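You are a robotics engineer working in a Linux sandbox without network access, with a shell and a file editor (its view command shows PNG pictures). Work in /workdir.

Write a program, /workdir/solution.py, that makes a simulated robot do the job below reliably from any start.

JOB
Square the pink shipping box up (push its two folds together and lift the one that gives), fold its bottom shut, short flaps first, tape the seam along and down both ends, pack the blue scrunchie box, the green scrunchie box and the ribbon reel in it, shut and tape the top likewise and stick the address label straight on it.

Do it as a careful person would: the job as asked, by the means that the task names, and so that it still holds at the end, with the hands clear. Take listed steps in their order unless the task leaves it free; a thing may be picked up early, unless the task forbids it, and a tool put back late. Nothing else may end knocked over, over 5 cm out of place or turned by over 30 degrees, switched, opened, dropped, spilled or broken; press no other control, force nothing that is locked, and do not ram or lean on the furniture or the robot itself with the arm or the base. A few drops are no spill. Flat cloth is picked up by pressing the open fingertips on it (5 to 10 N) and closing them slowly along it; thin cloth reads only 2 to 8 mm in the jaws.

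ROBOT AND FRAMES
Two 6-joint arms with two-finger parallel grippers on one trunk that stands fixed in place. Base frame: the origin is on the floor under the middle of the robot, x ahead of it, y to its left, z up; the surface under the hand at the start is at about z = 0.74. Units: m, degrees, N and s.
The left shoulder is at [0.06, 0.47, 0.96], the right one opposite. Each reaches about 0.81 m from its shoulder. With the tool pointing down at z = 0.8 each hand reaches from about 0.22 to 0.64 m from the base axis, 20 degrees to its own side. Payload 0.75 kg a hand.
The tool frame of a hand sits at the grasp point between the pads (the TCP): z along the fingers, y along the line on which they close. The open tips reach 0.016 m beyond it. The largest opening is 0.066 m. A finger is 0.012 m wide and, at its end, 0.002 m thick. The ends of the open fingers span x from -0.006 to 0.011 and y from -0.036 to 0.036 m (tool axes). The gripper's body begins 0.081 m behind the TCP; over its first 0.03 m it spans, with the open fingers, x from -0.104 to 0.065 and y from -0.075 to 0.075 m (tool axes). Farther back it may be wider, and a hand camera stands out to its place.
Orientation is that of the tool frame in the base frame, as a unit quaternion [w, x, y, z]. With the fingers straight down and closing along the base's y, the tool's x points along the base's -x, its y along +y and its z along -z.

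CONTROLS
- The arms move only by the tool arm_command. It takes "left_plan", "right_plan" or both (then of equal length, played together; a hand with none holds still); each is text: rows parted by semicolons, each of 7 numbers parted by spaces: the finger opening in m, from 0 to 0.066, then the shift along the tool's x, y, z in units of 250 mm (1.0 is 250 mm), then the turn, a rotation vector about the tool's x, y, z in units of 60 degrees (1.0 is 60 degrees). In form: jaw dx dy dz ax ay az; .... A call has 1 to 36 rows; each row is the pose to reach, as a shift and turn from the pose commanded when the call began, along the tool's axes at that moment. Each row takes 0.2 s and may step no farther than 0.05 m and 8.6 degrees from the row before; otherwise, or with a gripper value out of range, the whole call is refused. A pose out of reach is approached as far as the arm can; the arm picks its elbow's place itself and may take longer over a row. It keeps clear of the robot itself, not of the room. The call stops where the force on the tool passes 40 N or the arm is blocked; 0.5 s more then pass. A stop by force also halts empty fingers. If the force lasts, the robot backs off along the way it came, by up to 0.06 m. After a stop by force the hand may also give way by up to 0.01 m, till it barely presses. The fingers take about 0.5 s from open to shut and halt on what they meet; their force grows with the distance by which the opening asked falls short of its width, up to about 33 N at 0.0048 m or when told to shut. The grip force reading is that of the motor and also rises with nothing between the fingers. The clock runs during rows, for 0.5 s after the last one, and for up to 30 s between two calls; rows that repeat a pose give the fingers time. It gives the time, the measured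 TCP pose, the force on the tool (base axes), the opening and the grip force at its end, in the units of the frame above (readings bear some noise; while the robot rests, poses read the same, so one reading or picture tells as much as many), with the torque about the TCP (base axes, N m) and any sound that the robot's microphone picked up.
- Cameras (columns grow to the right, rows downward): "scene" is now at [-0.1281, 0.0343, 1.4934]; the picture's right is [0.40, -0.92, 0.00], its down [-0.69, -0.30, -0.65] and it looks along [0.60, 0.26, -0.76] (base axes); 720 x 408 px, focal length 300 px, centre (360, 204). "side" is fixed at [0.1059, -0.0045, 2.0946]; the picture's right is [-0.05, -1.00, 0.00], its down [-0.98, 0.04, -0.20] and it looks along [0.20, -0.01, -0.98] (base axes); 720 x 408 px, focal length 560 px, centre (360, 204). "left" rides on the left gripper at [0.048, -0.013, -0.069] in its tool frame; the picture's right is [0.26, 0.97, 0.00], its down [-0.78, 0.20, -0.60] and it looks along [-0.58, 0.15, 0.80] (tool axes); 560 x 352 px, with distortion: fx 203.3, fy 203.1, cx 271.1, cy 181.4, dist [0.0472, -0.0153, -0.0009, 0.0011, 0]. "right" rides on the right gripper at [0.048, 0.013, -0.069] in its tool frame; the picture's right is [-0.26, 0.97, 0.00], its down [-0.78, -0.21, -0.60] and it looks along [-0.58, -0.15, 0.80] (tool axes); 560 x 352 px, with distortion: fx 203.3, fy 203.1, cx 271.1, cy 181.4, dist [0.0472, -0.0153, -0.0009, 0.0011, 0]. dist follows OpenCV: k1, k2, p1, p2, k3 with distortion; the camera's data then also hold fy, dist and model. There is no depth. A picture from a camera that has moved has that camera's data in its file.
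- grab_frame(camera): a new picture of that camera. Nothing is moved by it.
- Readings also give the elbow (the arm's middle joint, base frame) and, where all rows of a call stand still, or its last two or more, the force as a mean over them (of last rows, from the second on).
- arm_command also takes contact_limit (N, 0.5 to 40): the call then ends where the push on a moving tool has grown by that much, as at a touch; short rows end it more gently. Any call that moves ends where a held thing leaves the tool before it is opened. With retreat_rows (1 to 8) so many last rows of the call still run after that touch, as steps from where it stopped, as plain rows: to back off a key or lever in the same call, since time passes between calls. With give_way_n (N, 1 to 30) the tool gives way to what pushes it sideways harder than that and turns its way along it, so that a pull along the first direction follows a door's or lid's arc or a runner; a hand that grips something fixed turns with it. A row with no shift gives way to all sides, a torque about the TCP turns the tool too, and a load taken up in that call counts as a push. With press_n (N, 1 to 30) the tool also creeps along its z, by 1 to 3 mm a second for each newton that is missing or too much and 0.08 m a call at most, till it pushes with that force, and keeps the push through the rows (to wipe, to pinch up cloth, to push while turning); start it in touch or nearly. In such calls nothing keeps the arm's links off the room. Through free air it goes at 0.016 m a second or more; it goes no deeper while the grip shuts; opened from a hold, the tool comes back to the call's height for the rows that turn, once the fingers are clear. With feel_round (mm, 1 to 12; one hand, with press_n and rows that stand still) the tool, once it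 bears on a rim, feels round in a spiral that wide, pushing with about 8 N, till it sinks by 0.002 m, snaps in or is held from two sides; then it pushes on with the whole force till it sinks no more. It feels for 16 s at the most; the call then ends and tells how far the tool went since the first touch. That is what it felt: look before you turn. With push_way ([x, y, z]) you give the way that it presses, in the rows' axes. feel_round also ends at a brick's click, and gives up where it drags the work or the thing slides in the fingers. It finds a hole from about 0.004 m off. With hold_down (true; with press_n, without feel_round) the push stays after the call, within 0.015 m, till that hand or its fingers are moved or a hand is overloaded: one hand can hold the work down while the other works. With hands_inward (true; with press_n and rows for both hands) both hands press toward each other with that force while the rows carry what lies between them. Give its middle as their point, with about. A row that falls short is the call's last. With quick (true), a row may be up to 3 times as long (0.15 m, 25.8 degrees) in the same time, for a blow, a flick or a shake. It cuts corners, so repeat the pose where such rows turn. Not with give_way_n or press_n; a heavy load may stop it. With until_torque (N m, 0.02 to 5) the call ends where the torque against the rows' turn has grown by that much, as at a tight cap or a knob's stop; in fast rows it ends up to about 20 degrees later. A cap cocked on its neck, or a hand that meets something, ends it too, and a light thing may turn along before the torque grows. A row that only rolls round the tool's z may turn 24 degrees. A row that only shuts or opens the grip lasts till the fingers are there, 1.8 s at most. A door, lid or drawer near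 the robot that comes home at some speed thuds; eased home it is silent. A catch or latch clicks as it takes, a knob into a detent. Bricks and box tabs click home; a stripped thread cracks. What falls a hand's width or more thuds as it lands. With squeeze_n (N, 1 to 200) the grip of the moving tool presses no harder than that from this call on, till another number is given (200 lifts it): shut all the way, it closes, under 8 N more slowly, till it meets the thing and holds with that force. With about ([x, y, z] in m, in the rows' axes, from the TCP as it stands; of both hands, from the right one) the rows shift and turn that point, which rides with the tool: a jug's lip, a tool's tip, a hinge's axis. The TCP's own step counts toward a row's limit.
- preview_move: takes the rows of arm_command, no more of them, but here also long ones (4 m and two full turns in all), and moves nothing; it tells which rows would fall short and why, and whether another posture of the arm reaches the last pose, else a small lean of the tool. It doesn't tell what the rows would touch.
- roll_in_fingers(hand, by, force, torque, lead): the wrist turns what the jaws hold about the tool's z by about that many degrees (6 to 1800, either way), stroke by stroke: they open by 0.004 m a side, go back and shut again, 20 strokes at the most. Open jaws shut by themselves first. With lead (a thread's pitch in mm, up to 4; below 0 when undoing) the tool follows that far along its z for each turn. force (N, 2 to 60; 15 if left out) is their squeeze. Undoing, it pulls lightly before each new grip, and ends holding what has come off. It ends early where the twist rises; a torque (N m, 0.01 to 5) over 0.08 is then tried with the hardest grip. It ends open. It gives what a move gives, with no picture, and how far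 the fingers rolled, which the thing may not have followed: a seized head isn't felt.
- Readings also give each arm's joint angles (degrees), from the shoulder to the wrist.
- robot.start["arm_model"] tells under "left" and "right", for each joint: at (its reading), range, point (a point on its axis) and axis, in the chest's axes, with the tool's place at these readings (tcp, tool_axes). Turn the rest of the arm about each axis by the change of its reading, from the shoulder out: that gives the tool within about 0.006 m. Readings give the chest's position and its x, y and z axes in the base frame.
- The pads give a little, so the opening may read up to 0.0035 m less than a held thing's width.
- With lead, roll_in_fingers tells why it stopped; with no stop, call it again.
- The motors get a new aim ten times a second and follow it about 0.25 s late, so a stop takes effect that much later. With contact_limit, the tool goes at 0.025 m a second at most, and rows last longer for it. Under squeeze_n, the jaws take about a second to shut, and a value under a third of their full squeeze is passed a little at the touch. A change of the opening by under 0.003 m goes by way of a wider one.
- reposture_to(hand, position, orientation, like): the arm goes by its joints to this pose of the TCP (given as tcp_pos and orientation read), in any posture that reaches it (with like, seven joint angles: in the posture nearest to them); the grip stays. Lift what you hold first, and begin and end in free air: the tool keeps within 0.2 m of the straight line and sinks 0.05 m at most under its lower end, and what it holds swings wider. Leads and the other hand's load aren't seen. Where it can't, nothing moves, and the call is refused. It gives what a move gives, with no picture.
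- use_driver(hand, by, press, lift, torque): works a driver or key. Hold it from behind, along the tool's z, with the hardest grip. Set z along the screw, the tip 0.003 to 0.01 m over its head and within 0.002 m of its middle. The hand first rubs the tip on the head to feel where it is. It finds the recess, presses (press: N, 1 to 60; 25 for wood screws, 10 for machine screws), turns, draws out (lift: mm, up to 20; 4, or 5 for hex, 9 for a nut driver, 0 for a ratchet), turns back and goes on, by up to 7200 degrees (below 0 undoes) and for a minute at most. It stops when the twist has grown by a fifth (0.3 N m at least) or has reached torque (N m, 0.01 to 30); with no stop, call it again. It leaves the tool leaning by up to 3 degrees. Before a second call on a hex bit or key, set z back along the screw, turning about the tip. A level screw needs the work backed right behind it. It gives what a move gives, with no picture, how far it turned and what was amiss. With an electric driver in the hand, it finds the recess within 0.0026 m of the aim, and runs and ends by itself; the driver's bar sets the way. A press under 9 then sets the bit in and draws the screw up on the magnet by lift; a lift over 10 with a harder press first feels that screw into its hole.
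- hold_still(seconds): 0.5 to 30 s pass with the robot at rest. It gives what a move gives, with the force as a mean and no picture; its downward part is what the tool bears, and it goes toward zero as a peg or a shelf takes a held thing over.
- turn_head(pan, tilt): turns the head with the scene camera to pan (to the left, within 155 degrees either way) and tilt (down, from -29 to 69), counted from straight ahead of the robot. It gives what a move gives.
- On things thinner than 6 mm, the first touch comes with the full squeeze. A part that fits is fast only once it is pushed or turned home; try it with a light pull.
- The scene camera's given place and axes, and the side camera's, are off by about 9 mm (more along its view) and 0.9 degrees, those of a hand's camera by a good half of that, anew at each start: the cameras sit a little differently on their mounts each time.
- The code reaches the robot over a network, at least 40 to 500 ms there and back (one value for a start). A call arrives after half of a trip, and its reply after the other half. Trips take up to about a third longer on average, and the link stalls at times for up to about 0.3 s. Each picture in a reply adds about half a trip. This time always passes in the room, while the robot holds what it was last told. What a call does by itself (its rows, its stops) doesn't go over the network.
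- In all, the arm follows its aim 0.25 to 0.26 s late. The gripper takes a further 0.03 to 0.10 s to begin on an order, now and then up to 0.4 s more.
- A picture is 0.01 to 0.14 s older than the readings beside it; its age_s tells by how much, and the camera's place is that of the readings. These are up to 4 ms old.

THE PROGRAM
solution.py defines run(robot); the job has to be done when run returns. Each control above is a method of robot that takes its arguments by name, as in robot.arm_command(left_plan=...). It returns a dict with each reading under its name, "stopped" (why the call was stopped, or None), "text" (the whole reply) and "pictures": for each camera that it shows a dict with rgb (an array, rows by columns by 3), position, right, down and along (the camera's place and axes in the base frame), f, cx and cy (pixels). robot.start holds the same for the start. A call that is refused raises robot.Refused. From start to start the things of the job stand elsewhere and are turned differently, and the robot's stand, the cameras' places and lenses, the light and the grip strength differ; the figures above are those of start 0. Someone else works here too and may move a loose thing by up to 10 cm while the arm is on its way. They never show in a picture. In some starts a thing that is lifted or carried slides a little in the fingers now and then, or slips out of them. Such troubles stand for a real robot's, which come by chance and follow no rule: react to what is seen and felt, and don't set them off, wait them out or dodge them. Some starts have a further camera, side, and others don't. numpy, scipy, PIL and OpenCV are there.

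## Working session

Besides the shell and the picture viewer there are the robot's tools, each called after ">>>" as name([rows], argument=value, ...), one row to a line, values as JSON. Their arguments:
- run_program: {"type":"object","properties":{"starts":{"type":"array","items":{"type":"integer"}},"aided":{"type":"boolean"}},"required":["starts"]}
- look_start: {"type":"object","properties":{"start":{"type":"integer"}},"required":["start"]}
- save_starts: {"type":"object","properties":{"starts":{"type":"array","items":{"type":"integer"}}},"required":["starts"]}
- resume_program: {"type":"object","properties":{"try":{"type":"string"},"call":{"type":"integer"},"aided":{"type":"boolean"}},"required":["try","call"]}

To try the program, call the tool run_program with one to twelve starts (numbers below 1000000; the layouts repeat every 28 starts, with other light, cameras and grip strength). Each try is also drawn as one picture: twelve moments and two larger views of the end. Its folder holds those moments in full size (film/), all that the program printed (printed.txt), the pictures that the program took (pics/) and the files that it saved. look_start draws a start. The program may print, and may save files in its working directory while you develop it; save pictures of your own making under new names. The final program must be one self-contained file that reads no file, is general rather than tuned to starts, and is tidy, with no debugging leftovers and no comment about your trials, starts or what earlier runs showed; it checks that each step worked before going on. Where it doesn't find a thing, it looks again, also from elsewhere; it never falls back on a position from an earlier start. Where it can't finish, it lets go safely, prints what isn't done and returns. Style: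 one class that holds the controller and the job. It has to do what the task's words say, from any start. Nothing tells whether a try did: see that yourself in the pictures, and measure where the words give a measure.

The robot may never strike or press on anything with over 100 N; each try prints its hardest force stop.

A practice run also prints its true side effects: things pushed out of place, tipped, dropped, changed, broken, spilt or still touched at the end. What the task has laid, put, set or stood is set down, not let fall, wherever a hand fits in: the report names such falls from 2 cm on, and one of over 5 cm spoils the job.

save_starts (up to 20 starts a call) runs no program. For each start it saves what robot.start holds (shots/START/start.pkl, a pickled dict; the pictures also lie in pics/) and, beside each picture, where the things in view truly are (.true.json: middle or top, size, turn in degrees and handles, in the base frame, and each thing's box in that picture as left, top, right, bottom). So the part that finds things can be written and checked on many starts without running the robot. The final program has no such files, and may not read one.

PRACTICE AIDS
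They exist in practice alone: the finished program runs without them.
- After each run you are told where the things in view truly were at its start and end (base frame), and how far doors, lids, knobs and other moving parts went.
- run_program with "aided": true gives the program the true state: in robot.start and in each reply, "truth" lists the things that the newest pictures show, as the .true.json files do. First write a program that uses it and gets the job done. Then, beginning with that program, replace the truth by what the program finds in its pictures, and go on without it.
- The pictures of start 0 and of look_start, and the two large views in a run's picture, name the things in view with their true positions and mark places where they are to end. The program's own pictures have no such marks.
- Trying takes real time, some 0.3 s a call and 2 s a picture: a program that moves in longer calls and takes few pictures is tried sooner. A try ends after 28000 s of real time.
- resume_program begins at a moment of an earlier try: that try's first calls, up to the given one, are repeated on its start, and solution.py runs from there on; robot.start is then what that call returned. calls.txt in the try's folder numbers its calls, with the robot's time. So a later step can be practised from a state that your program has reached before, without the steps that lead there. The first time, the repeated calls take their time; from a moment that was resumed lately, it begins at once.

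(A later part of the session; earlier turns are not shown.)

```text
truly, parts that move: pink shipping box back wall turns from 90 (shut) to 0 (open) degrees: 178 at the start, 178 to 178 on the way, 178 at the end; pink shipping box back bottom flap turns from 90 (shut) to 0 (open) degrees: 0 at the start, 0 to 0 on the way, 0 at the end; pink shipping box back top flap turns from 90 (shut) to 0 (open) degrees: 0 at the start, 0 to 0 on the way, 0 at the end; pink shipping box front bottom flap turns from 90 (shut) to 0 (open) degrees: 0 at the start, 0 to 0 on the way, 0 at the end; pink shipping box left wall turns from 90 (shut) to 0 (open) degrees: 2 at the start, 2 to 2 on the way, 2 at the end; pink shipping box front top flap turns from 90 (shut) to 0 (open) degrees: 0 at the start, 0 to 0 on the way, 0 at the end; pink shipping box left bottom flap turns from 90 (shut) to 0 (open) degrees: 0 at the start, 0 to 0 on the way, 0 at the end; pink shipping box left top flap turns from 90 (shut) to 0 (open) degrees: 0 at the start, 0 to 0 on the way, 0 at the end
Try 1: the left hand cannot reach [ 0.57  -0.037  0.807].
Try 2: the left hand cannot reach [ 0.571 -0.046  0.807].
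Try 3: the left hand cannot reach [ 0.571 -0.05   0.807].

start 212: the program ran to its end; ended at 894 s after 337 calls; force stops 0; side effects: none; picture: runs/085_start212/film.png
truly, at the start (base frame, m): scrunchie box middle [0.358, 0.086, 0.757], turned -165.0 degrees; pink shipping box inside top [0.343, -0.297, 0.818], turned -82.0 degrees; scrunchie box middle [0.452, -0.058, 0.757], turned -103.0 degrees; ribbon reel middle [0.303, -0.107, 0.753], turned 104.0 degrees; address label middle [0.545, 0.022, 0.816], turned -71.0 degrees; yellow rag middle [0.544, 0.458, 0.863], its own corners [[0.454, 0.53, 0.863], [0.472, 0.373, 0.863], [0.628, 0.388, 0.866], [0.611, 0.544, 0.863]], 100% lying open; pink shipping box back wall middle [0.406, -0.439, 0.751], turned to 178.0 degrees (shut 90.0, open 0.0); top chest drawer middle [0.594, 0.7, 0.691], slid to 0.0 (shut 0.0, open 0.343); pink shipping box back bottom flap middle [0.321, -0.452, 0.751], turned to 0.0 degrees (shut 90.0, open 0.0); pink shipping box back top flap middle [0.492, -0.427, 0.751], turned to 0.0 degrees (shut 90.0, open 0.0); kettle switch middle [0.574, 0.912, 0.898], turned to 0.0 degrees (shut 0.0, open 14.0); red tape gun middle [0.473, -0.603, 0.769], turned 17.0 degrees; pink shipping box front bottom flap middle [0.3, -0.303, 0.742], turned to 0.0 degrees (shut 90.0, open 0.0); pink shipping box left wall middle [0.381, -0.261, 0.748], turned to 2.0 degrees (shut 90.0, open 0.0); pink shipping box left bottom flap middle [0.299, -0.273, 0.748], turned to 0.0 degrees (shut 90.0, open 0.0); pink shipping box front top flap middle [0.471, -0.279, 0.742], turned to 0.0 degrees (shut 90.0, open 0.0)
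truly, at the end (base frame, m): pink shipping box middle [0.437, -0.152, 0.79], turned -65.0 degrees; scrunchie box middle [0.405, -0.225, 0.764], turned -155.0 degrees; pink shipping box inside top [0.368, -0.185, 0.748], turned -65.0 degrees; scrunchie box middle [0.373, -0.158, 0.763], turned -156.0 degrees; ribbon reel middle [0.396, -0.177, 0.794], turned 171.0 degrees; address label middle [0.545, 0.022, 0.816], turned -71.0 degrees; pink shipping box right top flap middle [0.397, -0.248, 0.834], turned to 90.0 degrees (shut 90.0, open 0.0); pink shipping box back top flap middle [0.334, -0.204, 0.838], turned to 90.1 degrees (shut 90.0, open 0.0); pink shipping box right wall middle [0.414, -0.283, 0.79], turned to 89.0 degrees (shut 90.0, open 0.0); pink shipping box back wall middle [0.299, -0.22, 0.79], turned to 91.0 degrees (shut 90.0, open 0.0); yellow rag middle [0.544, 0.458, 0.863], its own corners [[0.454, 0.53, 0.863], [0.472, 0.373, 0.863], [0.628, 0.388, 0.866], [0.611, 0.544, 0.863]], 100% lying open; pink shipping box front top flap middle [0.403, -0.169, 0.838], turned to 90.3 degrees (shut 90.0, open 0.0); pink shipping box left top flap middle [0.339, -0.124, 0.834], turned to 90.0 degrees (shut 90.0, open 0.0); pink shipping box back bottom flap middle [0.334, -0.204, 0.742], turned to 90.0 degrees (shut 90.0, open 0.0); red tape gun middle [0.476, -0.602, 0.769], turned 18.0 degrees; pink shipping box front bottom flap middle [0.403, -0.169, 0.742], turned to 90.0 degrees (shut 90.0, open 0.0)
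truly, parts that move: pink shipping box back wall turns from 90 (shut) to 0 (open) degrees: 178 at the start, 45 to 178 on the way, 91 at the end; top chest drawer slides from 0 (shut) to 343 (open) mm: 0 at the start, 0 to 0 on the way, 0 at the end; pink shipping box back bottom flap turns from 90 (shut) to 0 (open) degrees: 0 at the start, -11.2 to 90.3 on the way, 90 at the end; pink shipping box back top flap turns from 90 (shut) to 0 (open) degrees: 0 at the start, -0.9 to 90.3 on the way, 90.1 at the end; kettle switch turns from 0 (shut) to 14 (open) degrees: 0 at the start, 0 to 0 on the way, 0 at the end; pink shipping box front bottom flap turns from 90 (shut) to 0 (open) degrees: 0 at the start, -0.4 to 90.3 on the way, 90 at the end; pink shipping box left wall turns from 90 (shut) to 0 (open) degrees: 2 at the start, 2 to 135 on the way, 89 at the end; pink shipping box left bottom flap turns from 90 (shut) to 0 (open) degrees: 0 at the start, -0.2 to 131.8 on the way, 89.7 at the end
Try 1: the left hand cannot reach [ 0.46  -0.003  0.9  ].
Try 2: the left hand cannot reach [ 0.46  -0.003  0.9  ].
Try 3: the left hand cannot reach [ 0.46  -0.003  0.9  ].

start 214: the program ran to its end; ended at 872 s after 332 calls; force stops 0; side effects: none; picture: runs/085_start214/film.png
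truly, at the start (base frame, m): pink shipping box middle [0.321, -0.165, 0.742], turned -78.0 degrees; scrunchie box middle [0.304, 0.035, 0.757], turned 113.0 degrees; pink shipping box inside top [0.28, -0.174, 0.818], turned -78.0 degrees; scrunchie box middle [0.353, 0.165, 0.757], turned -82.0 degrees; ribbon reel middle [0.48, -0.039, 0.753], turned 158.0 degrees; address label middle [0.465, 0.149, 0.816], turned -88.0 degrees; pink shipping box back top flap middle [0.438, -0.292, 0.751], turned to 0.0 degrees (shut 90.0, open 0.0); pink shipping box back wall middle [0.354, -0.311, 0.751], turned to 178.0 degrees (shut 90.0, open 0.0); pink shipping box front top flap middle [0.406, -0.146, 0.742], turned to 0.0 degrees (shut 90.0, open 0.0); pink shipping box back bottom flap middle [0.269, -0.33, 0.751], turned to 0.0 degrees (shut 90.0, open 0.0); pink shipping box left top flap middle [0.395, -0.118, 0.748], turned to 0.0 degrees (shut 90.0, open 0.0); pink shipping box left wall middle [0.315, -0.135, 0.748], turned to 2.0 degrees (shut 90.0, open 0.0); pink shipping box front bottom flap middle [0.237, -0.183, 0.742], turned to 0.0 degrees (shut 90.0, open 0.0); pink shipping box left bottom flap middle [0.234, -0.153, 0.748], turned to 0.0 degrees (shut 90.0, open 0.0); label feeder middle [0.518, 0.152, 0.777], turned -88.0 degrees; shipping box leaflet middle [0.666, -0.226, 0.873], turned -84.0 degrees
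truly, at the end (base frame, m): pink shipping box middle [0.431, -0.148, 0.79], turned -69.0 degrees; scrunchie box middle [0.394, -0.21, 0.764], turned -157.0 degrees; pink shipping box inside top [0.36, -0.176, 0.748], turned -69.0 degrees; scrunchie box middle [0.361, -0.139, 0.764], turned 21.0 degrees; ribbon reel middle [0.386, -0.164, 0.794], turned -136.0 degrees; address label middle [0.327, -0.186, 0.84], turned -159.0 degrees; pink shipping box right top flap middle [0.385, -0.24, 0.834], turned to 89.9 degrees (shut 90.0, open 0.0); pink shipping box back top flap middle [0.324, -0.191, 0.838], turned to 90.2 degrees (shut 90.0, open 0.0); yellow rag middle [0.493, 0.508, 0.863], its own corners [[0.404, 0.58, 0.863], [0.422, 0.423, 0.863], [0.578, 0.438, 0.866], [0.561, 0.594, 0.863]], 100% lying open; pink shipping box right wall middle [0.399, -0.276, 0.79], turned to 89.6 degrees (shut 90.0, open 0.0); pink shipping box back wall middle [0.288, -0.205, 0.79], turned to 90.4 degrees (shut 90.0, open 0.0); pink shipping box front top flap middle [0.396, -0.162, 0.838], turned to 90.2 degrees (shut 90.0, open 0.0); pink shipping box left top flap middle [0.335, -0.112, 0.834], turned to 89.9 degrees (shut 90.0, open 0.0); red tape gun middle [0.456, -0.55, 0.769], turned 7.0 degrees; pink shipping box back bottom flap middle [0.324, -0.191, 0.742], turned to 90.0 degrees (shut 90.0, open 0.0); pink shipping box front bottom flap middle [0.396, -0.162, 0.742], turned to 90.0 degrees (shut 90.0, open 0.0)
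truly, parts that move: pink shipping box back top flap turns from 90 (shut) to 0 (open) degrees: 0 at the start, -2.2 to 90.3 on the way, 90.2 at the end; pink shipping box back wall turns from 90 (shut) to 0 (open) degrees: 178 at the start, 45 to 178 on the way, 90.4 at the end; pink shipping box front top flap turns from 90 (shut) to 0 (open) degrees: 0 at the start, 0 to 90.3 on the way, 90.2 at the end; pink shipping box back bottom flap turns from 90 (shut) to 0 (open) degrees: 0 at the start, -10.7 to 90.3 on the way, 90 at the end; pink shipping box left top flap turns from 90 (shut) to 0 (open) degrees: 0 at the start, -0.8 to 126.1 on the way, 89.9 at the end; pink shipping box left wall turns from 90 (shut) to 0 (open) degrees: 2 at the start, 2 to 135 on the way, 89.6 at the end; pink shipping box front bottom flap turns from 90 (shut) to 0 (open) degrees: 0 at the start, -0.4 to 90.3 on the way, 90 at the end; pink shipping box left bottom flap turns from 90 (shut) to 0 (open) degrees: 0 at the start, -0.6 to 137.7 on the way, 89.7 at the end

start 215: the program ran to its end; ended at 930 s after 369 calls; force stops 0; side effects: none; picture: runs/085_start215/film.png
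truly, at the start (base frame, m): pink shipping box middle [0.36, -0.148, 0.742], turned -97.0 degrees; scrunchie box middle [0.392, 0.038, 0.757], turned -133.0 degrees; pink shipping box inside top [0.318, -0.143, 0.818], turned -97.0 degrees; scrunchie box middle [0.253, 0.071, 0.757], turned 71.0 degrees; ribbon reel middle [0.502, 0.051, 0.753], turned 166.0 degrees; address label middle [0.401, 0.175, 0.816], turned -71.0 degrees; pink shipping box back wall middle [0.341, -0.297, 0.751], turned to 178.0 degrees (shut 90.0, open 0.0); pink shipping box left wall middle [0.364, -0.119, 0.748], turned to 2.0 degrees (shut 90.0, open 0.0); pink shipping box front top flap middle [0.446, -0.16, 0.742], turned to 0.0 degrees (shut 90.0, open 0.0); pink shipping box left top flap middle [0.446, -0.129, 0.748], turned to 0.0 degrees (shut 90.0, open 0.0); pink shipping box back top flap middle [0.426, -0.308, 0.751], turned to 0.0 degrees (shut 90.0, open 0.0); pink shipping box front bottom flap middle [0.274, -0.137, 0.742], turned to 0.0 degrees (shut 90.0, open 0.0); pink shipping box left bottom flap middle [0.282, -0.108, 0.748], turned to 0.0 degrees (shut 90.0, open 0.0); pink shipping box back bottom flap middle [0.255, -0.286, 0.751], turned to 0.0 degrees (shut 90.0, open 0.0); label feeder middle [0.451, 0.193, 0.777], turned -71.0 degrees; shipping box leaflet middle [0.666, -0.182, 0.873], turned -86.0 degrees
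truly, at the end (base frame, m): pink shipping box middle [0.424, -0.146, 0.79], turned -67.0 degrees; scrunchie box middle [0.39, -0.213, 0.764], turned -155.0 degrees; pink shipping box inside top [0.354, -0.175, 0.748], turned -67.0 degrees; scrunchie box middle [0.36, -0.146, 0.764], turned -156.0 degrees; ribbon reel middle [0.384, -0.167, 0.794], turned -112.0 degrees; address label middle [0.326, -0.189, 0.84], turned -157.0 degrees; pink shipping box right top flap middle [0.38, -0.241, 0.834], turned to 89.9 degrees (shut 90.0, open 0.0); pink shipping box back top flap middle [0.32, -0.194, 0.838], turned to 90.2 degrees (shut 90.0, open 0.0); yellow rag middle [0.444, 0.558, 0.863], its own corners [[0.354, 0.63, 0.863], [0.372, 0.473, 0.863], [0.528, 0.488, 0.866], [0.511, 0.644, 0.863]], 100% lying open; pink shipping box right wall middle [0.396, -0.276, 0.79], turned to 88.2 degrees (shut 90.0, open 0.0); pink shipping box back wall middle [0.284, -0.209, 0.79], turned to 91.8 degrees (shut 90.0, open 0.0); red tape gun middle [0.403, -0.511, 0.769], turned 9.0 degrees; pink shipping box front top flap middle [0.389, -0.16, 0.838], turned to 90.2 degrees (shut 90.0, open 0.0); pink shipping box left top flap middle [0.329, -0.114, 0.834], turned to 89.9 degrees (shut 90.0, open 0.0); label feeder middle [0.451, 0.193, 0.777], turned -71.0 degrees; desk lamp middle [0.601, 0.43, 1.088], turned -90.0 degrees
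truly, parts that move: pink shipping box back wall turns from 90 (shut) to 0 (open) degrees: 178 at the start, 45 to 178 on the way, 91.8 at the end; pink shipping box left wall turns from 90 (shut) to 0 (open) degrees: 2 at the start, 2 to 135 on the way, 88.2 at the end; pink shipping box front top flap turns from 90 (shut) to 0 (open) degrees: 0 at the start, 0 to 90.3 on the way, 90.2 at the end; pink shipping box left top flap turns from 90 (shut) to 0 (open) degrees: 0 at the start, -0.7 to 126.4 on the way, 89.9 at the end; pink shipping box back top flap turns from 90 (shut) to 0 (open) degrees: 0 at the start, -1.4 to 90.3 on the way, 90.2 at the end; pink shipping box front bottom flap turns from 90 (shut) to 0 (open) degrees: 0 at the start, -1.7 to 90.3 on the way, 90 at the end; pink shipping box left bottom flap turns from 90 (shut) to 0 (open) degrees: 0 at the start, -0.5 to 133.4 on the way, 89.7 at the end; pink shipping box back bottom flap turns from 90 (shut) to 0 (open) degrees: 0 at the start, -10.9 to 90.3 on the way, 90 at the end
Try 1: the label does not come off its feeder.

start 198: the program ran to its end; ended at 952 s after 430 calls; force stops 4, the hardest at 40 N; side effects: none; picture: runs/085_start198/film.png
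truly, at the start (base frame, m): pink shipping box middle [0.406, -0.26, 0.742], turned -112.0 degrees; scrunchie box middle [0.311, 0.069, 0.757], turned 95.0 degrees; pink shipping box inside top [0.367, -0.244, 0.818], turned -112.0 degrees; scrunchie box middle [0.482, -0.093, 0.757], turned 5.0 degrees; ribbon reel middle [0.419, 0.077, 0.753], turned 59.0 degrees; address label middle [0.508, 0.072, 0.816], turned -115.0 degrees; pink shipping box left wall middle [0.417, -0.232, 0.748], turned to 2.0 degrees (shut 90.0, open 0.0); pink shipping box left top flap middle [0.493, -0.263, 0.748], turned to 0.0 degrees (shut 90.0, open 0.0); pink shipping box front top flap middle [0.486, -0.292, 0.742], turned to 0.0 degrees (shut 90.0, open 0.0); pink shipping box back wall middle [0.349, -0.399, 0.751], turned to 178.0 degrees (shut 90.0, open 0.0); pink shipping box back top flap middle [0.429, -0.431, 0.751], turned to 0.0 degrees (shut 90.0, open 0.0); pink shipping box left bottom flap middle [0.341, -0.201, 0.748], turned to 0.0 degrees (shut 90.0, open 0.0); pink shipping box front bottom flap middle [0.326, -0.227, 0.742], turned to 0.0 degrees (shut 90.0, open 0.0); pink shipping box back bottom flap middle [0.269, -0.366, 0.751], turned to 0.0 degrees (shut 90.0, open 0.0); label feeder middle [0.556, 0.05, 0.777], turned -115.0 degrees; red tape gun middle [0.426, -0.597, 0.769], turned 11.0 degrees
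truly, at the end (base frame, m): pink shipping box middle [0.436, -0.147, 0.79], turned -64.0 degrees; scrunchie box middle [0.398, -0.215, 0.764], turned -152.0 degrees; pink shipping box inside top [0.367, -0.181, 0.748], turned -64.0 degrees; scrunchie box middle [0.362, -0.143, 0.764], turned -155.0 degrees; ribbon reel middle [0.391, -0.165, 0.794], turned 147.0 degrees; address label middle [0.508, 0.072, 0.816], turned -115.0 degrees; pink shipping box right top flap middle [0.398, -0.244, 0.834], turned to 89.9 degrees (shut 90.0, open 0.0); pink shipping box back top flap middle [0.334, -0.201, 0.838], turned to 90.2 degrees (shut 90.0, open 0.0); pink shipping box right wall middle [0.416, -0.278, 0.79], turned to 88.7 degrees (shut 90.0, open 0.0); pink shipping box back wall middle [0.3, -0.218, 0.79], turned to 91.3 degrees (shut 90.0, open 0.0); yellow rag middle [0.544, 0.458, 0.863], its own corners [[0.454, 0.53, 0.863], [0.472, 0.373, 0.863], [0.628, 0.388, 0.866], [0.611, 0.544, 0.863]], 100% lying open; pink shipping box front top flap middle [0.402, -0.164, 0.838], turned to 90.2 degrees (shut 90.0, open 0.0); pink shipping box left top flap middle [0.338, -0.121, 0.834], turned to 89.9 degrees (shut 90.0, open 0.0); pink shipping box right bottom flap middle [0.398, -0.244, 0.745], turned to 89.7 degrees (shut 90.0, open 0.0); pink shipping box back bottom flap middle [0.334, -0.201, 0.742], turned to 90.0 degrees (shut 90.0, open 0.0); pink shipping box left wall middle [0.32, -0.087, 0.79], turned to 88.7 degrees (shut 90.0, open 0.0)
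truly, parts that move: pink shipping box left wall turns from 90 (shut) to 0 (open) degrees: 2 at the start, 2 to 135 on the way, 88.7 at the end; pink shipping box left top flap turns from 90 (shut) to 0 (open) degrees: 0 at the start, -0.4 to 125.7 on the way, 89.9 at the end; pink shipping box front top flap turns from 90 (shut) to 0 (open) degrees: 0 at the start, -0.1 to 90.3 on the way, 90.2 at the end; pink shipping box back wall turns from 90 (shut) to 0 (open) degrees: 178 at the start, 45 to 178 on the way, 91.3 at the end; pink shipping box back top flap turns from 90 (shut) to 0 (open) degrees: 0 at the start, -2.1 to 90.3 on the way, 90.2 at the end; pink shipping box left bottom flap turns from 90 (shut) to 0 (open) degrees: 0 at the start, -0.5 to 129 on the way, 89.7 at the end; pink shipping box front bottom flap turns from 90 (shut) to 0 (open) degrees: 0 at the start, -1.2 to 90.3 on the way, 90 at the end; pink shipping box back bottom flap turns from 90 (shut) to 0 (open) degrees: 0 at the start, -8.2 to 90.3 on the way, 90 at the end
Try 1: an arm does not get where it is sent.
Try 1: an arm does not get where it is sent.
Try 2: cannot find the gun.
Try 3: cannot find the gun.
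Try 1: cannot find the gun.
Try 1: cannot find the gun.
Try 2: cannot find the gun.
Try 3: cannot find the gun.
Try 2: cannot find the gun.
Try 1: cannot find the gun.
Try 2: cannot find the gun.
Try 3: cannot find the gun.
Try 3: cannot find the gun.

start 208: the program ran to its end; ended at 541 s after 210 calls; force stops 0; side effects: none; picture: runs/085_start208/film.png
truly, at the start (base frame, m): pink shipping box middle [0.367, -0.193, 0.742], turned -90.0 degrees; scrunchie box middle [0.247, 0.112, 0.757], turned -87.0 degrees; pink shipping box inside top [0.325, -0.193, 0.818], turned -90.0 degrees; scrunchie box middle [0.331, 0.188, 0.757], turned 89.0 degrees; ribbon reel middle [0.528, -0.097, 0.753], turned 179.0 degrees; address label middle [0.53, 0.082, 0.816], turned -90.0 degrees; pink shipping box left top flap middle [0.449, -0.163, 0.748], turned to 0.0 degrees (shut 90.0, open 0.0); pink shipping box left wall middle [0.367, -0.163, 0.748], turned to 2.0 degrees (shut 90.0, open 0.0); pink shipping box front top flap middle [0.453, -0.193, 0.742], turned to 0.0 degrees (shut 90.0, open 0.0); pink shipping box back top flap middle [0.453, -0.343, 0.751], turned to 0.0 degrees (shut 90.0, open 0.0); pink shipping box back wall middle [0.367, -0.343, 0.751], turned to 178.0 degrees (shut 90.0, open 0.0); pink shipping box left bottom flap middle [0.285, -0.163, 0.748], turned to 0.0 degrees (shut 90.0, open 0.0); pink shipping box front bottom flap middle [0.281, -0.193, 0.742], turned to 0.0 degrees (shut 90.0, open 0.0); pink shipping box back bottom flap middle [0.281, -0.343, 0.751], turned to 0.0 degrees (shut 90.0, open 0.0); shipping box leaflet middle [0.716, -0.238, 0.873], turned -90.0 degrees; label feeder middle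 [0.583, 0.082, 0.777], turned -90.0 degrees
truly, at the end (base frame, m): pink shipping box middle [0.415, -0.074, 0.79], turned -92.0 degrees; scrunchie box middle [0.247, 0.112, 0.757], turned -87.0 degrees; pink shipping box inside top [0.338, -0.071, 0.748], turned -92.0 degrees; scrunchie box middle [0.331, 0.188, 0.757], turned 89.0 degrees; ribbon reel middle [0.323, 0.089, 0.753], turned -61.0 degrees; address label middle [0.53, 0.082, 0.816], turned -90.0 degrees; pink shipping box right top flap middle [0.334, -0.182, 0.872], turned to -1.1 degrees (shut 90.0, open 0.0); yellow rag middle [0.493, 0.508, 0.863], its own corners [[0.404, 0.58, 0.863], [0.422, 0.423, 0.863], [0.578, 0.438, 0.866], [0.561, 0.594, 0.863]], 100% lying open; pink shipping box right wall middle [0.334, -0.181, 0.79], turned to 87.8 degrees (shut 90.0, open 0.0); red tape gun middle [0.394, -0.571, 0.769], turned 11.0 degrees; pink shipping box back top flap middle [0.262, -0.074, 0.876], turned to 0.9 degrees (shut 90.0, open 0.0); pink shipping box left top flap middle [0.342, 0.033, 0.872], turned to -0.4 degrees (shut 90.0, open 0.0); pink shipping box front top flap middle [0.414, -0.074, 0.876], turned to 1.2 degrees (shut 90.0, open 0.0); pink shipping box right bottom flap middle [0.334, -0.143, 0.746], turned to 89.9 degrees (shut 90.0, open 0.0); desk lamp middle [0.651, 0.38, 1.088], turned -90.0 degrees; pink shipping box back wall middle [0.261, -0.074, 0.79], turned to 92.2 degrees (shut 90.0, open 0.0)
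truly, parts that move: pink shipping box left top flap turns from 90 (shut) to 0 (open) degrees: 0 at the start, -0.5 to 0 on the way, -0.4 at the end; pink shipping box left wall turns from 90 (shut) to 0 (open) degrees: 2 at the start, 2 to 135 on the way, 87.8 at the end; pink shipping box front top flap turns from 90 (shut) to 0 (open) degrees: 0 at the start, 0 to 1.3 on the way, 1.2 at the end; pink shipping box back top flap turns from 90 (shut) to 0 (open) degrees: 0 at the start, 0 to 6.2 on the way, 0.9 at the end; pink shipping box back wall turns from 90 (shut) to 0 (open) degrees: 178 at the start, 45 to 178 on the way, 92.2 at the end; pink shipping box left bottom flap turns from 90 (shut) to 0 (open) degrees: 0 at the start, -0.6 to 129.7 on the way, 89.9 at the end; pink shipping box front bottom flap turns from 90 (shut) to 0 (open) degrees: 0 at the start, -1.6 to 90.3 on the way, 90.2 at the end; pink shipping box back bottom flap turns from 90 (shut) to 0 (open) degrees: 0 at the start, -10.8 to 90.3 on the way, 90.2 at the end
Try 1: the blue box is no longer where it was.
Try 2: the blue box is no longer where it was.
Try 3: the blue box is no longer where it was.

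start 216: the program ran to its end; ended at 1311 s after 531 calls; force stops 1, the hardest at 40 N; side effects: none; picture: runs/085_start216/film.png
truly, at the start (base frame, m): scrunchie box middle [0.513, 0.282, 0.757], turned 178.0 degrees; pink shipping box inside top [0.315, -0.134, 0.818], turned -65.0 degrees; scrunchie box middle [0.328, 0.097, 0.757], turned 159.0 degrees; ribbon reel middle [0.3, 0.257, 0.753], turned -58.0 degrees; address label middle [0.489, 0.17, 0.816], turned -93.0 degrees; pink shipping box left wall middle [0.34, -0.089, 0.748], turned to 2.0 degrees (shut 90.0, open 0.0); label feeder middle [0.542, 0.167, 0.777], turned -93.0 degrees; pink shipping box left bottom flap middle [0.265, -0.124, 0.748], turned to 0.0 degrees (shut 90.0, open 0.0); pink shipping box front bottom flap middle [0.275, -0.152, 0.742], turned to 0.0 degrees (shut 90.0, open 0.0); pink shipping box left top flap middle [0.415, -0.054, 0.748], turned to 0.0 degrees (shut 90.0, open 0.0); pink shipping box front top flap middle [0.431, -0.079, 0.742], turned to 0.0 degrees (shut 90.0, open 0.0); pink shipping box back wall middle [0.416, -0.252, 0.751], turned to 178.0 degrees (shut 90.0, open 0.0); pink shipping box back bottom flap middle [0.338, -0.288, 0.751], turned to 0.0 degrees (shut 90.0, open 0.0); desk lamp middle [0.651, 0.48, 1.088], turned -90.0 degrees; pink shipping box back top flap middle [0.495, -0.215, 0.751], turned to 0.0 degrees (shut 90.0, open 0.0); desk lamp switch middle [0.723, 0.433, 0.882], slid to -0.0 (shut 0.0, open 0.002)
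truly, at the end (base frame, m): pink shipping box middle [0.385, -0.049, 0.79], turned -71.0 degrees; scrunchie box middle [0.345, -0.12, 0.764], turned -161.0 degrees; pink shipping box inside top [0.313, -0.074, 0.748], turned -71.0 degrees; scrunchie box middle [0.321, -0.049, 0.763], turned -159.0 degrees; ribbon reel middle [0.345, -0.072, 0.794], turned 61.0 degrees; address label middle [0.489, 0.17, 0.816], turned -93.0 degrees; red tape gun middle [0.405, -0.443, 0.769], turned 16.0 degrees; pink shipping box right top flap middle [0.335, -0.141, 0.834], turned to 90.0 degrees (shut 90.0, open 0.0); pink shipping box right wall middle [0.348, -0.177, 0.79], turned to 88.1 degrees (shut 90.0, open 0.0); yellow rag middle [0.494, 0.608, 0.863], its own corners [[0.404, 0.68, 0.863], [0.422, 0.523, 0.863], [0.578, 0.538, 0.866], [0.561, 0.694, 0.863]], 100% lying open; pink shipping box back top flap middle [0.278, -0.091, 0.838], turned to 89.8 degrees (shut 90.0, open 0.0); pink shipping box back wall middle [0.241, -0.103, 0.79], turned to 91.9 degrees (shut 90.0, open 0.0); small gear middle [0.317, -0.672, 0.762], turned -90.0 degrees; pink shipping box front top flap middle [0.349, -0.061, 0.838], turned to 90.3 degrees (shut 90.0, open 0.0); pink shipping box right bottom flap middle [0.335, -0.141, 0.745], turned to 89.7 degrees (shut 90.0, open 0.0); bridge pillar middle [0.392, -0.672, 0.756], turned -90.0 degrees
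truly, parts that move: pink shipping box left wall turns from 90 (shut) to 0 (open) degrees: 2 at the start, 2 to 135 on the way, 88.1 at the end; pink shipping box left bottom flap turns from 90 (shut) to 0 (open) degrees: 0 at the start, -0.8 to 142.2 on the way, 89.7 at the end; pink shipping box front bottom flap turns from 90 (shut) to 0 (open) degrees: 0 at the start, -0.8 to 90.3 on the way, 90 at the end; pink shipping box left top flap turns from 90 (shut) to 0 (open) degrees: 0 at the start, -0.4 to 127.8 on the way, 90 at the end; pink shipping box front top flap turns from 90 (shut) to 0 (open) degrees: 0 at the start, -0.1 to 90.3 on the way, 90.3 at the end; pink shipping box back wall turns from 90 (shut) to 0 (open) degrees: 178 at the start, 45 to 178 on the way, 91.9 at the end; pink shipping box back bottom flap turns from 90 (shut) to 0 (open) degrees: 0 at the start, -10.4 to 90.3 on the way, 90 at the end; pink shipping box back top flap turns from 90 (shut) to 0 (open) degrees: 0 at the start, -4.7 to 90.3 on the way, 89.8 at the end
Try 1: the flat box's fold does not give.
Try 1: the tape gun did not stay in the right hand, or it met something.
Try 2: the tape does not take on the right end.
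Try 3: the tape does not take on the right end.
Try 1: the tape does not take on the right end.
Try 1: the right hand cannot reach [0.235 0.128 1.023].
Try 2: the right hand cannot reach [0.238 0.134 1.019].
Try 3: the right hand cannot reach [0.238 0.134 1.017].
Try 2: the right hand cannot reach [0.238 0.134 1.017].
Try 1: the right hand cannot reach [0.231 0.132 1.018].
Try 2: the right hand cannot reach [0.236 0.132 1.018].
Try 3: the right hand cannot reach [0.235 0.132 1.017].
Try 3: the right hand cannot reach [0.235 0.132 1.017].

start 221: the program ran to its end; ended at 412 s after 185 calls; force stops 0; side effects: none; picture: runs/085_start221/film.png
truly, at the start (base frame, m): pink shipping box middle [0.451, -0.167, 0.742], turned -81.0 degrees; scrunchie box middle [0.283, 0.133, 0.757], turned 127.0 degrees; pink shipping box inside top [0.41, -0.173, 0.818], turned -81.0 degrees; scrunchie box middle [0.425, 0.105, 0.757], turned -77.0 degrees; ribbon reel middle [0.289, -0.02, 0.753], turned -6.0 degrees; address label middle [0.543, 0.122, 0.816], turned -57.0 degrees; pink shipping box left bottom flap middle [0.365, -0.15, 0.748], turned to 0.0 degrees (shut 90.0, open 0.0); pink shipping box front bottom flap middle [0.366, -0.18, 0.742], turned to 0.0 degrees (shut 90.0, open 0.0); label feeder middle [0.588, 0.15, 0.777], turned -57.0 degrees; pink shipping box back bottom flap middle [0.389, -0.328, 0.751], turned to 0.0 degrees (shut 90.0, open 0.0); pink shipping box left wall middle [0.447, -0.137, 0.748], turned to 2.0 degrees (shut 90.0, open 0.0); pink shipping box back wall middle [0.474, -0.315, 0.751], turned to 178.0 degrees (shut 90.0, open 0.0); pink shipping box left top flap middle [0.528, -0.124, 0.748], turned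 to 0.0 degrees (shut 90.0, open 0.0); pink shipping box front top flap middle [0.537, -0.154, 0.742], turned to 0.0 degrees (shut 90.0, open 0.0); pink shipping box back top flap middle [0.56, -0.302, 0.751], turned to 0.0 degrees (shut 90.0, open 0.0); red tape gun middle [0.408, -0.514, 0.769], turned 13.0 degrees
truly, at the end (base frame, m): pink shipping box middle [0.267, -0.18, 0.864], turned -66.0 degrees; scrunchie box middle [0.283, 0.133, 0.757], turned 127.0 degrees; pink shipping box inside top [0.337, -0.149, 0.906], turned -66.0 degrees; scrunchie box middle [0.425, 0.105, 0.757], turned -77.0 degrees; ribbon reel middle [0.254, 0.256, 0.753], turned -45.0 degrees; address label middle [0.543, 0.122, 0.816], turned -57.0 degrees; pink shipping box right bottom flap middle [0.366, -0.213, 0.91], turned to 88.0 degrees (shut 90.0, open 0.0); pink shipping box front bottom flap middle [0.295, -0.168, 0.935], turned to 53.2 degrees (shut 90.0, open 0.0); pink shipping box right wall middle [0.381, -0.249, 0.864], turned to 88.8 degrees (shut 90.0, open 0.0); pink shipping box back bottom flap middle [0.381, -0.133, 0.935], turned to 53.2 degrees (shut 90.0, open 0.0); pink shipping box right top flap middle [0.381, -0.248, 0.782], turned to 1.2 degrees (shut 90.0, open 0.0); pink shipping box left bottom flap middle [0.31, -0.088, 0.91], turned to 88.0 degrees (shut 90.0, open 0.0); yellow rag middle [0.494, 0.558, 0.863], its own corners [[0.404, 0.63, 0.863], [0.422, 0.473, 0.863], [0.578, 0.488, 0.866], [0.561, 0.644, 0.863]], 100% lying open; pink shipping box front top flap middle [0.268, -0.18, 0.778], turned to 1.1 degrees (shut 90.0, open 0.0); pink shipping box back wall middle [0.409, -0.121, 0.864], turned to 91.2 degrees (shut 90.0, open 0.0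); pink shipping box left wall middle [0.295, -0.053, 0.864], turned to 88.8 degrees (shut 90.0, open 0.0)
truly, parts that move: pink shipping box left bottom flap turns from 90 (shut) to 0 (open) degrees: 0 at the start, -0.2 to 137.5 on the way, 88 at the end; pink shipping box front bottom flap turns from 90 (shut) to 0 (open) degrees: 0 at the start, -0.3 to 90.3 on the way, 53.2 at the end; pink shipping box back bottom flap turns from 90 (shut) to 0 (open) degrees: 0 at the start, -10.6 to 90.3 on the way, 53.2 at the end; pink shipping box left wall turns from 90 (shut) to 0 (open) degrees: 2 at the start, 2 to 135 on the way, 88.8 at the end; pink shipping box back wall turns from 90 (shut) to 0 (open) degrees: 178 at the start, 45 to 178 on the way, 91.2 at the end; pink shipping box left top flap turns from 90 (shut) to 0 (open) degrees: 0 at the start, -0.5 to 0 on the way, -0.4 at the end; pink shipping box front top flap turns from 90 (shut) to 0 (open) degrees: 0 at the start, 0 to 1.6 on the way, 1.1 at the end; pink shipping box back top flap turns from 90 (shut) to 0 (open) degrees: 0 at the start, 0 to 3.8 on the way, 1.4 at the end
Try 1: the tape gun did not stay in the right hand, or it met something.
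Try 2: the right hand cannot reach [ 0.671 -0.529  0.875].
Try 3: the right hand cannot reach [ 0.67  -0.528  0.875].
Try 1: the right hand cannot reach [ 0.67  -0.528  0.875].
Try 1: the right hand cannot reach [ 0.67  -0.528  0.875].
Try 2: the right hand cannot reach [ 0.67  -0.528  0.875].
Try 3: the right hand cannot reach [ 0.67  -0.528  0.875].
Try 2: the right hand cannot reach [ 0.67  -0.528  0.875].
Try 1: the right hand cannot reach [ 0.67  -0.528  0.875].
Try 2: the right hand cannot reach [ 0.671 -0.528  0.875].
Try 3: the right hand cannot reach [ 0.67  -0.529  0.875].
Try 3: the right hand cannot reach [ 0.67  -0.529  0.875].

start 223: the program ran to its end; ended at 988 s after 395 calls; force stops 0; side effects: none; picture: runs/085_start223/film.png
truly, at the start (base frame, m): pink shipping box middle [0.448, -0.246, 0.742], turned -94.0 degrees; scrunchie box middle [0.343, 0.133, 0.757], turned -89.0 degrees; pink shipping box inside top [0.406, -0.243, 0.818], turned -94.0 degrees; scrunchie box middle [0.441, -0.047, 0.757], turned 168.0 degrees; ribbon reel middle [0.466, 0.077, 0.753], turned 93.0 degrees; address label middle [0.58, 0.032, 0.816], turned -90.0 degrees; pink shipping box left bottom flap middle [0.367, -0.21, 0.748], turned to 0.0 degrees (shut 90.0, open 0.0); pink shipping box front bottom flap middle [0.362, -0.24, 0.742], turned to 0.0 degrees (shut 90.0, open 0.0); pink shipping box left wall middle [0.45, -0.215, 0.748], turned to 2.0 degrees (shut 90.0, open 0.0); pink shipping box back bottom flap middle [0.352, -0.39, 0.751], turned to 0.0 degrees (shut 90.0, open 0.0); pink shipping box back wall middle [0.438, -0.395, 0.751], turned to 178.0 degrees (shut 90.0, open 0.0); pink shipping box left top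 flap middle [0.532, -0.221, 0.748], turned to 0.0 degrees (shut 90.0, open 0.0); pink shipping box front top flap middle [0.534, -0.251, 0.742], turned to 0.0 degrees (shut 90.0, open 0.0); pink shipping box back top flap middle [0.524, -0.401, 0.751], turned to 0.0 degrees (shut 90.0, open 0.0); label feeder middle [0.633, 0.032, 0.777], turned -90.0 degrees; red tape gun middle [0.441, -0.619, 0.769], turned 10.0 degrees
truly, at the end (base frame, m): pink shipping box middle [0.424, -0.137, 0.79], turned -66.0 degrees; scrunchie box middle [0.385, -0.203, 0.764], turned 27.0 degrees; pink shipping box inside top [0.354, -0.168, 0.748], turned -66.0 degrees; scrunchie box middle [0.358, -0.141, 0.763], turned -156.0 degrees; ribbon reel middle [0.381, -0.156, 0.794], turned -163.0 degrees; address label middle [0.58, 0.032, 0.816], turned -90.0 degrees; pink shipping box right top flap middle [0.382, -0.232, 0.834], turned to 90.0 degrees (shut 90.0, open 0.0); pink shipping box back top flap middle [0.32, -0.186, 0.838], turned to 89.8 degrees (shut 90.0, open 0.0); pink shipping box right wall middle [0.399, -0.267, 0.79], turned to 89.1 degrees (shut 90.0, open 0.0); pink shipping box back wall middle [0.285, -0.202, 0.79], turned to 90.9 degrees (shut 90.0, open 0.0); yellow rag middle [0.544, 0.458, 0.863], its own corners [[0.454, 0.53, 0.863], [0.472, 0.373, 0.863], [0.628, 0.388, 0.866], [0.611, 0.544, 0.863]], 100% lying open; pink shipping box front top flap middle [0.389, -0.152, 0.838], turned to 90.3 degrees (shut 90.0, open 0.0); pink shipping box left top flap middle [0.327, -0.106, 0.834], turned to 90.0 degrees (shut 90.0, open 0.0); pink shipping box back bottom flap middle [0.32, -0.186, 0.742], turned to 90.0 degrees (shut 90.0, open 0.0); red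 tape gun middle [0.456, -0.618, 0.769], turned 8.0 degrees; pink shipping box front bottom flap middle [0.389, -0.152, 0.742], turned to 90.0 degrees (shut 90.0, open 0.0)
truly, parts that move: pink shipping box left bottom flap turns from 90 (shut) to 0 (open) degrees: 0 at the start, -1 to 140.2 on the way, 89.7 at the end; pink shipping box front bottom flap turns from 90 (shut) to 0 (open) degrees: 0 at the start, -0.6 to 90.3 on the way, 90 at the end; pink shipping box left wall turns from 90 (shut) to 0 (open) degrees: 2 at the start, 2 to 135 on the way, 89.1 at the end; pink shipping box back bottom flap turns from 90 (shut) to 0 (open) degrees: 0 at the start, -10.2 to 90.3 on the way, 90 at the end; pink shipping box back wall turns from 90 (shut) to 0 (open) degrees: 178 at the start, 45 to 178 on the way, 90.9 at the end; pink shipping box left top flap turns from 90 (shut) to 0 (open) degrees: 0 at the start, -0.5 to 127.8 on the way, 90 at the end; pink shipping box front top flap turns from 90 (shut) to 0 (open) degrees: 0 at the start, -0.7 to 90.3 on the way, 90.3 at the end; pink shipping box back top flap turns from 90 (shut) to 0 (open) degrees: 0 at the start, -1.5 to 90.3 on the way, 89.8 at the end
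Try 1: no tape is seen on the left end.
Try 2: no tape is seen on the left end.
Try 3: no tape is seen on the left end.

start 205: the program ran to its end; ended at 825 s after 323 calls; force stops 0; side effects: none; picture: runs/085_start205/film.png
truly, at the start (base frame, m): pink shipping box middle [0.36, -0.153, 0.742], turned -82.0 degrees; scrunchie box middle [0.282, 0.148, 0.757], turned -79.0 degrees; pink shipping box inside top [0.319, -0.159, 0.818], turned -82.0 degrees; scrunchie box middle [0.376, 0.165, 0.757], turned -84.0 degrees; ribbon reel middle [0.404, 0.048, 0.753], turned 36.0 degrees; address label middle [0.577, 0.107, 0.816], turned -62.0 degrees; pink shipping box left wall middle [0.356, -0.123, 0.748], turned to 2.0 degrees (shut 90.0, open 0.0); pink shipping box back wall middle [0.381, -0.301, 0.751], turned to 178.0 degrees (shut 90.0, open 0.0); pink shipping box left top flap middle [0.438, -0.112, 0.748], turned to 0.0 degrees (shut 90.0, open 0.0); pink shipping box front top flap middle [0.446, -0.141, 0.742], turned to 0.0 degrees (shut 90.0, open 0.0); pink shipping box left bottom flap middle [0.274, -0.134, 0.748], turned to 0.0 degrees (shut 90.0, open 0.0); pink shipping box front bottom flap middle [0.275, -0.165, 0.742], turned to 0.0 degrees (shut 90.0, open 0.0); pink shipping box back top flap middle [0.466, -0.289, 0.751], turned to 0.0 degrees (shut 90.0, open 0.0); pink shipping box back bottom flap middle [0.295, -0.313, 0.751], turned to 0.0 degrees (shut 90.0, open 0.0); label feeder middle [0.623, 0.132, 0.777], turned -62.0 degrees; red tape gun middle [0.416, -0.496, 0.769], turned 19.0 degrees
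truly, at the end (base frame, m): pink shipping box middle [0.433, -0.143, 0.79], turned -64.0 degrees; scrunchie box middle [0.399, -0.214, 0.764], turned 24.0 degrees; pink shipping box inside top [0.364, -0.177, 0.748], turned -64.0 degrees; scrunchie box middle [0.366, -0.147, 0.764], turned 22.0 degrees; ribbon reel middle [0.393, -0.168, 0.794], turned 119.0 degrees; address label middle [0.334, -0.193, 0.84], turned -155.0 degrees; pink shipping box right top flap middle [0.393, -0.242, 0.834], turned to 89.9 degrees (shut 90.0, open 0.0); pink shipping box back top flap middle [0.332, -0.199, 0.838], turned to 90.2 degrees (shut 90.0, open 0.0); pink shipping box right wall middle [0.411, -0.276, 0.79], turned to 87.4 degrees (shut 90.0, open 0.0); pink shipping box back wall middle [0.297, -0.216, 0.79], turned to 92.6 degrees (shut 90.0, open 0.0); red tape gun middle [0.42, -0.498, 0.769], turned 21.0 degrees; pink shipping box front top flap middle [0.398, -0.16, 0.838], turned to 90.2 degrees (shut 90.0, open 0.0); pink shipping box left top flap middle [0.337, -0.117, 0.834], turned to 89.9 degrees (shut 90.0, open 0.0); yellow rag middle [0.544, 0.558, 0.863], its own corners [[0.454, 0.63, 0.863], [0.472, 0.473, 0.863], [0.628, 0.488, 0.866], [0.611, 0.644, 0.863]], 100% lying open; pink shipping box back bottom flap middle [0.332, -0.199, 0.742], turned to 90.0 degrees (shut 90.0, open 0.0); pink shipping box front bottom flap middle [0.398, -0.16, 0.742], turned to 90.0 degrees (shut 90.0, open 0.0)
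truly, parts that move: pink shipping box left wall turns from 90 (shut) to 0 (open) degrees: 2 at the start, 2 to 135 on the way, 87.4 at the end; pink shipping box back wall turns from 90 (shut) to 0 (open) degrees: 178 at the start, 45 to 178 on the way, 92.6 at the end; pink shipping box left top flap turns from 90 (shut) to 0 (open) degrees: 0 at the start, -1.1 to 129.7 on the way, 89.9 at the end; pink shipping box front top flap turns from 90 (shut) to 0 (open) degrees: 0 at the start, 0 to 90.3 on the way, 90.2 at the end; pink shipping box left bottom flap turns from 90 (shut) to 0 (open) degrees: 0 at the start, -0.4 to 140.7 on the way, 89.7 at the end; pink shipping box front bottom flap turns from 90 (shut) to 0 (open) degrees: 0 at the start, -1.7 to 90.3 on the way, 90 at the end; pink shipping box back top flap turns from 90 (shut) to 0 (open) degrees: 0 at the start, -1.5 to 90.3 on the way, 90.2 at the end; pink shipping box back bottom flap turns from 90 (shut) to 0 (open) degrees: 0 at the start, -5.5 to 90.3 on the way, 90 at the end
```

```bash
cd /workdir/runs; for k in 198 216 221; do echo "--- $k"; n=$(grep -n -m1 -E "FAILED.*(gun|arm does)" 085_start$k/log.txt | cut -d: -f1); sed -n "$((n-11)),$((n+3))p" 085_start$k/log.txt | cut -c1-210; done
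```

```text
--- 198
--- 216
   #286 L[3 -2 0] at [140 -49] true [135 1 -44] lean 9/10 tilt 90 box -1 w21.9 
   #287 L[3 -2 0] at [111 -20] true [121 3 -15] lean 14/10 tilt 91 box -1 w22.8  r r
   #288 L[3 -2 0] at [105 0] true [115 3 4] lean 13/9 tilt 92 box -1 w22.8  r
   #289 L[3 -2 0] at [31 7] true [30 5 10] lean 16/16 tilt 91 box -1 w22.1  r r
   #293 box [0.353 -0.171] [-67.5 88.9] ag [69] BOX [0.422 -0.137 0.790] yaw -67.0 tilt 90 Bb=90 Fb=90 Lb=89.7 Bt=90.3 Ft=90.3 Lt=90 Rt=90 Lw=88.2
   #294 L[2 -0 3] at [-150 -2] true [-151 -1 0] lean 20/20 tilt 89 box -5 w21.9  r r r r
   #295 L[2 -0 3] at [-130 -16] true [-132 2 -18] lean 61/61 tilt 91 box -5 w21.9 
#296 t752 r [0.254 0.078 0.915] e [0.0 0.0 -0.0] [0.0 0.0 0.0] F [-0 -19 -4] w22.1 q [89 65 36 111 -99 34]
   #296 >> heard: rip, snap, rip | stopped in row 4 (right hand): the force on the tool passed its limit at 40 N (the readings are from after the stop); the commanded pose is now the measured one
#298 t756 r [0.432 0.031 1.094] e [0.0 0.0 -0.0] [0.0 0.0 0.0] F [-6 -14 -7] w24.2 q [69 33 61 109 -63 47]
   #298 >> heard: snap | stopped in row 13 (right hand): the arm was blocked; the commanded pose is now the measured one
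FAILED #303 t768 the tape gun did not stay in the right hand, or it met something carry:756 < roll:1594 < tape_left_end:1624
   ERR gun [4 -2] -0.4
   gun slip [1.5 0.8][-1 1 0 -1 0] ag [84 52] gf27
   #316 box [0.351 -0.170] [-67.5 89.9] ag [82] BOX [0.422 -0.137 0.790] yaw -67.0 tilt 90 Bb=90 Fb=90 Lb=89.7 Bt=90.2 Ft=90.3 Lt=90 Rt=90 Lw=88.2
--- 221
   #119 long 73 w3.1 t293 short [3 1 9] [-1 0 -1] BOX [0.272 -0.197 0.864] yaw -66.0 tilt 89 Bb=64.8 Fb=-0.3 Lb=97.5 Rb=97.3 Ft=1.6 Lt=-0.5 Lw=88
   #125 long 30 w2.6 t306 short [-7 -2 -0] [-0 0 3] BOX [0.274 -0.195 0.864] yaw -66.0 tilt 90 Bb=90.3 Fb=26.8 Lb=90 Rb=90 Bt=3.8 Lt=-0.5 Lw=88.7
   #126 long 73 w3.3 t308 short [-9 -3 7] [-0 0 3] BOX [0.275 -0.195 0.864] yaw -67.0 tilt 90 Bb=90.3 Fb=63.9 Lb=93.2 Rb=90 Bt=3.3 Lt=-0.5 Lw=88.8
   #131 held t323 short [-1 -0 1] [-1 -2 0] BOX [0.274 -0.195 0.864] yaw -67.0 tilt 90 Bb=90.3 Fb=89.9 Lb=90 Rb=90 Bt=2.4 Ft=1 Lt=-0.5 Lw=88.7
== s5 call 131 shutting its bottom t323
   ERR gun [11 -0] 2.1
   gun slip [1.2 0.3][-5 -8 2 1 1] ag [72 51] gf30
   #141 box [0.354 -0.166] [-66.9 88.8] ag [92] BOX [0.274 -0.195 0.864] yaw -67.0 tilt 90 Bb=90.3 Fb=90.3 Lb=90 Rb=90 Bt=2.3 Ft=1 Lt=-0.5 Lw=88.7
== t0 call 141 
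#142 t349 r [0.405 -0.300 1.050] e [0.0 0.0 0.0] [0.0 0.0 0.0] F [1 -1 2] w0.0 q [31 -22 129 154 -25 27]
   #142 >> stopped in row 8 (right hand): the held thing left the tool; the commanded pose is now the measured one
FAILED #144 t357 the tape gun did not stay in the right hand, or it met something carry:756 < roll:1594 < tape_right_end:1600
FAILED #147 t362 the right hand cannot reach [ 0.671 -0.529  0.875] reach:664 < posture:810 < bring:861
FAILED #150 t365 the right hand cannot reach [ 0.67  -0.528  0.875] reach:664 < posture:810 < bring:861
FAILED #152 t367 the right hand cannot reach [ 0.67  -0.528  0.875] reach:664 < posture:810 < bring:861sed: invalid option -- '6'
Usage: sed [OPTION]... {script-only-if-no-other-script} [input-file]...

  -n, --quiet, --silent
                 suppress automatic printing of pattern space
      --debug
                 annotate program execution
  -e script, --expression=script
                 add the script to the commands to be executed
  -f script-file, --file=script-file
                 add the contents of script-file to the commands to be executed
  --follow-symlinks
                 follow symlinks when processing in place
  -i[SUFFIX], --in-place[=SUFFIX]
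                 edit files in place (makes backup if SUFFIX supplied)
  -l N, --line-length=N
                 specify the desired line-wrap length for the 'l' command
  --posix
                 disable all GNU extensions.
  -E, -r, --regexp-extended
                 use extended regular expressions in the script
                 (for portability use POSIX -E).
  -s, --separate
                 consider files as separate rather than as a single,
                 continuous long stream.
      --sandbox
                 operate in sandbox mode (disable e/r/w commands).
  -u, --unbuffered
                 load minimal amounts of data from the input files and flush
                 the output buffers more often
  -z, --null-data
                 separate lines by NUL characters
      --help     display this help and exit
      --version  output version information and exit

If no -e, --expression, -f, or --file option is given, then the first
non-option argument is taken as the sed script to interpret.  All
remaining arguments are names of input files; if no input files are
specified, then the standard input is read.

GNU sed home page: <https://www.gnu.org/software/sed/>.
General help using GNU software: <https://www.gnu.org/gethelp/>.
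```

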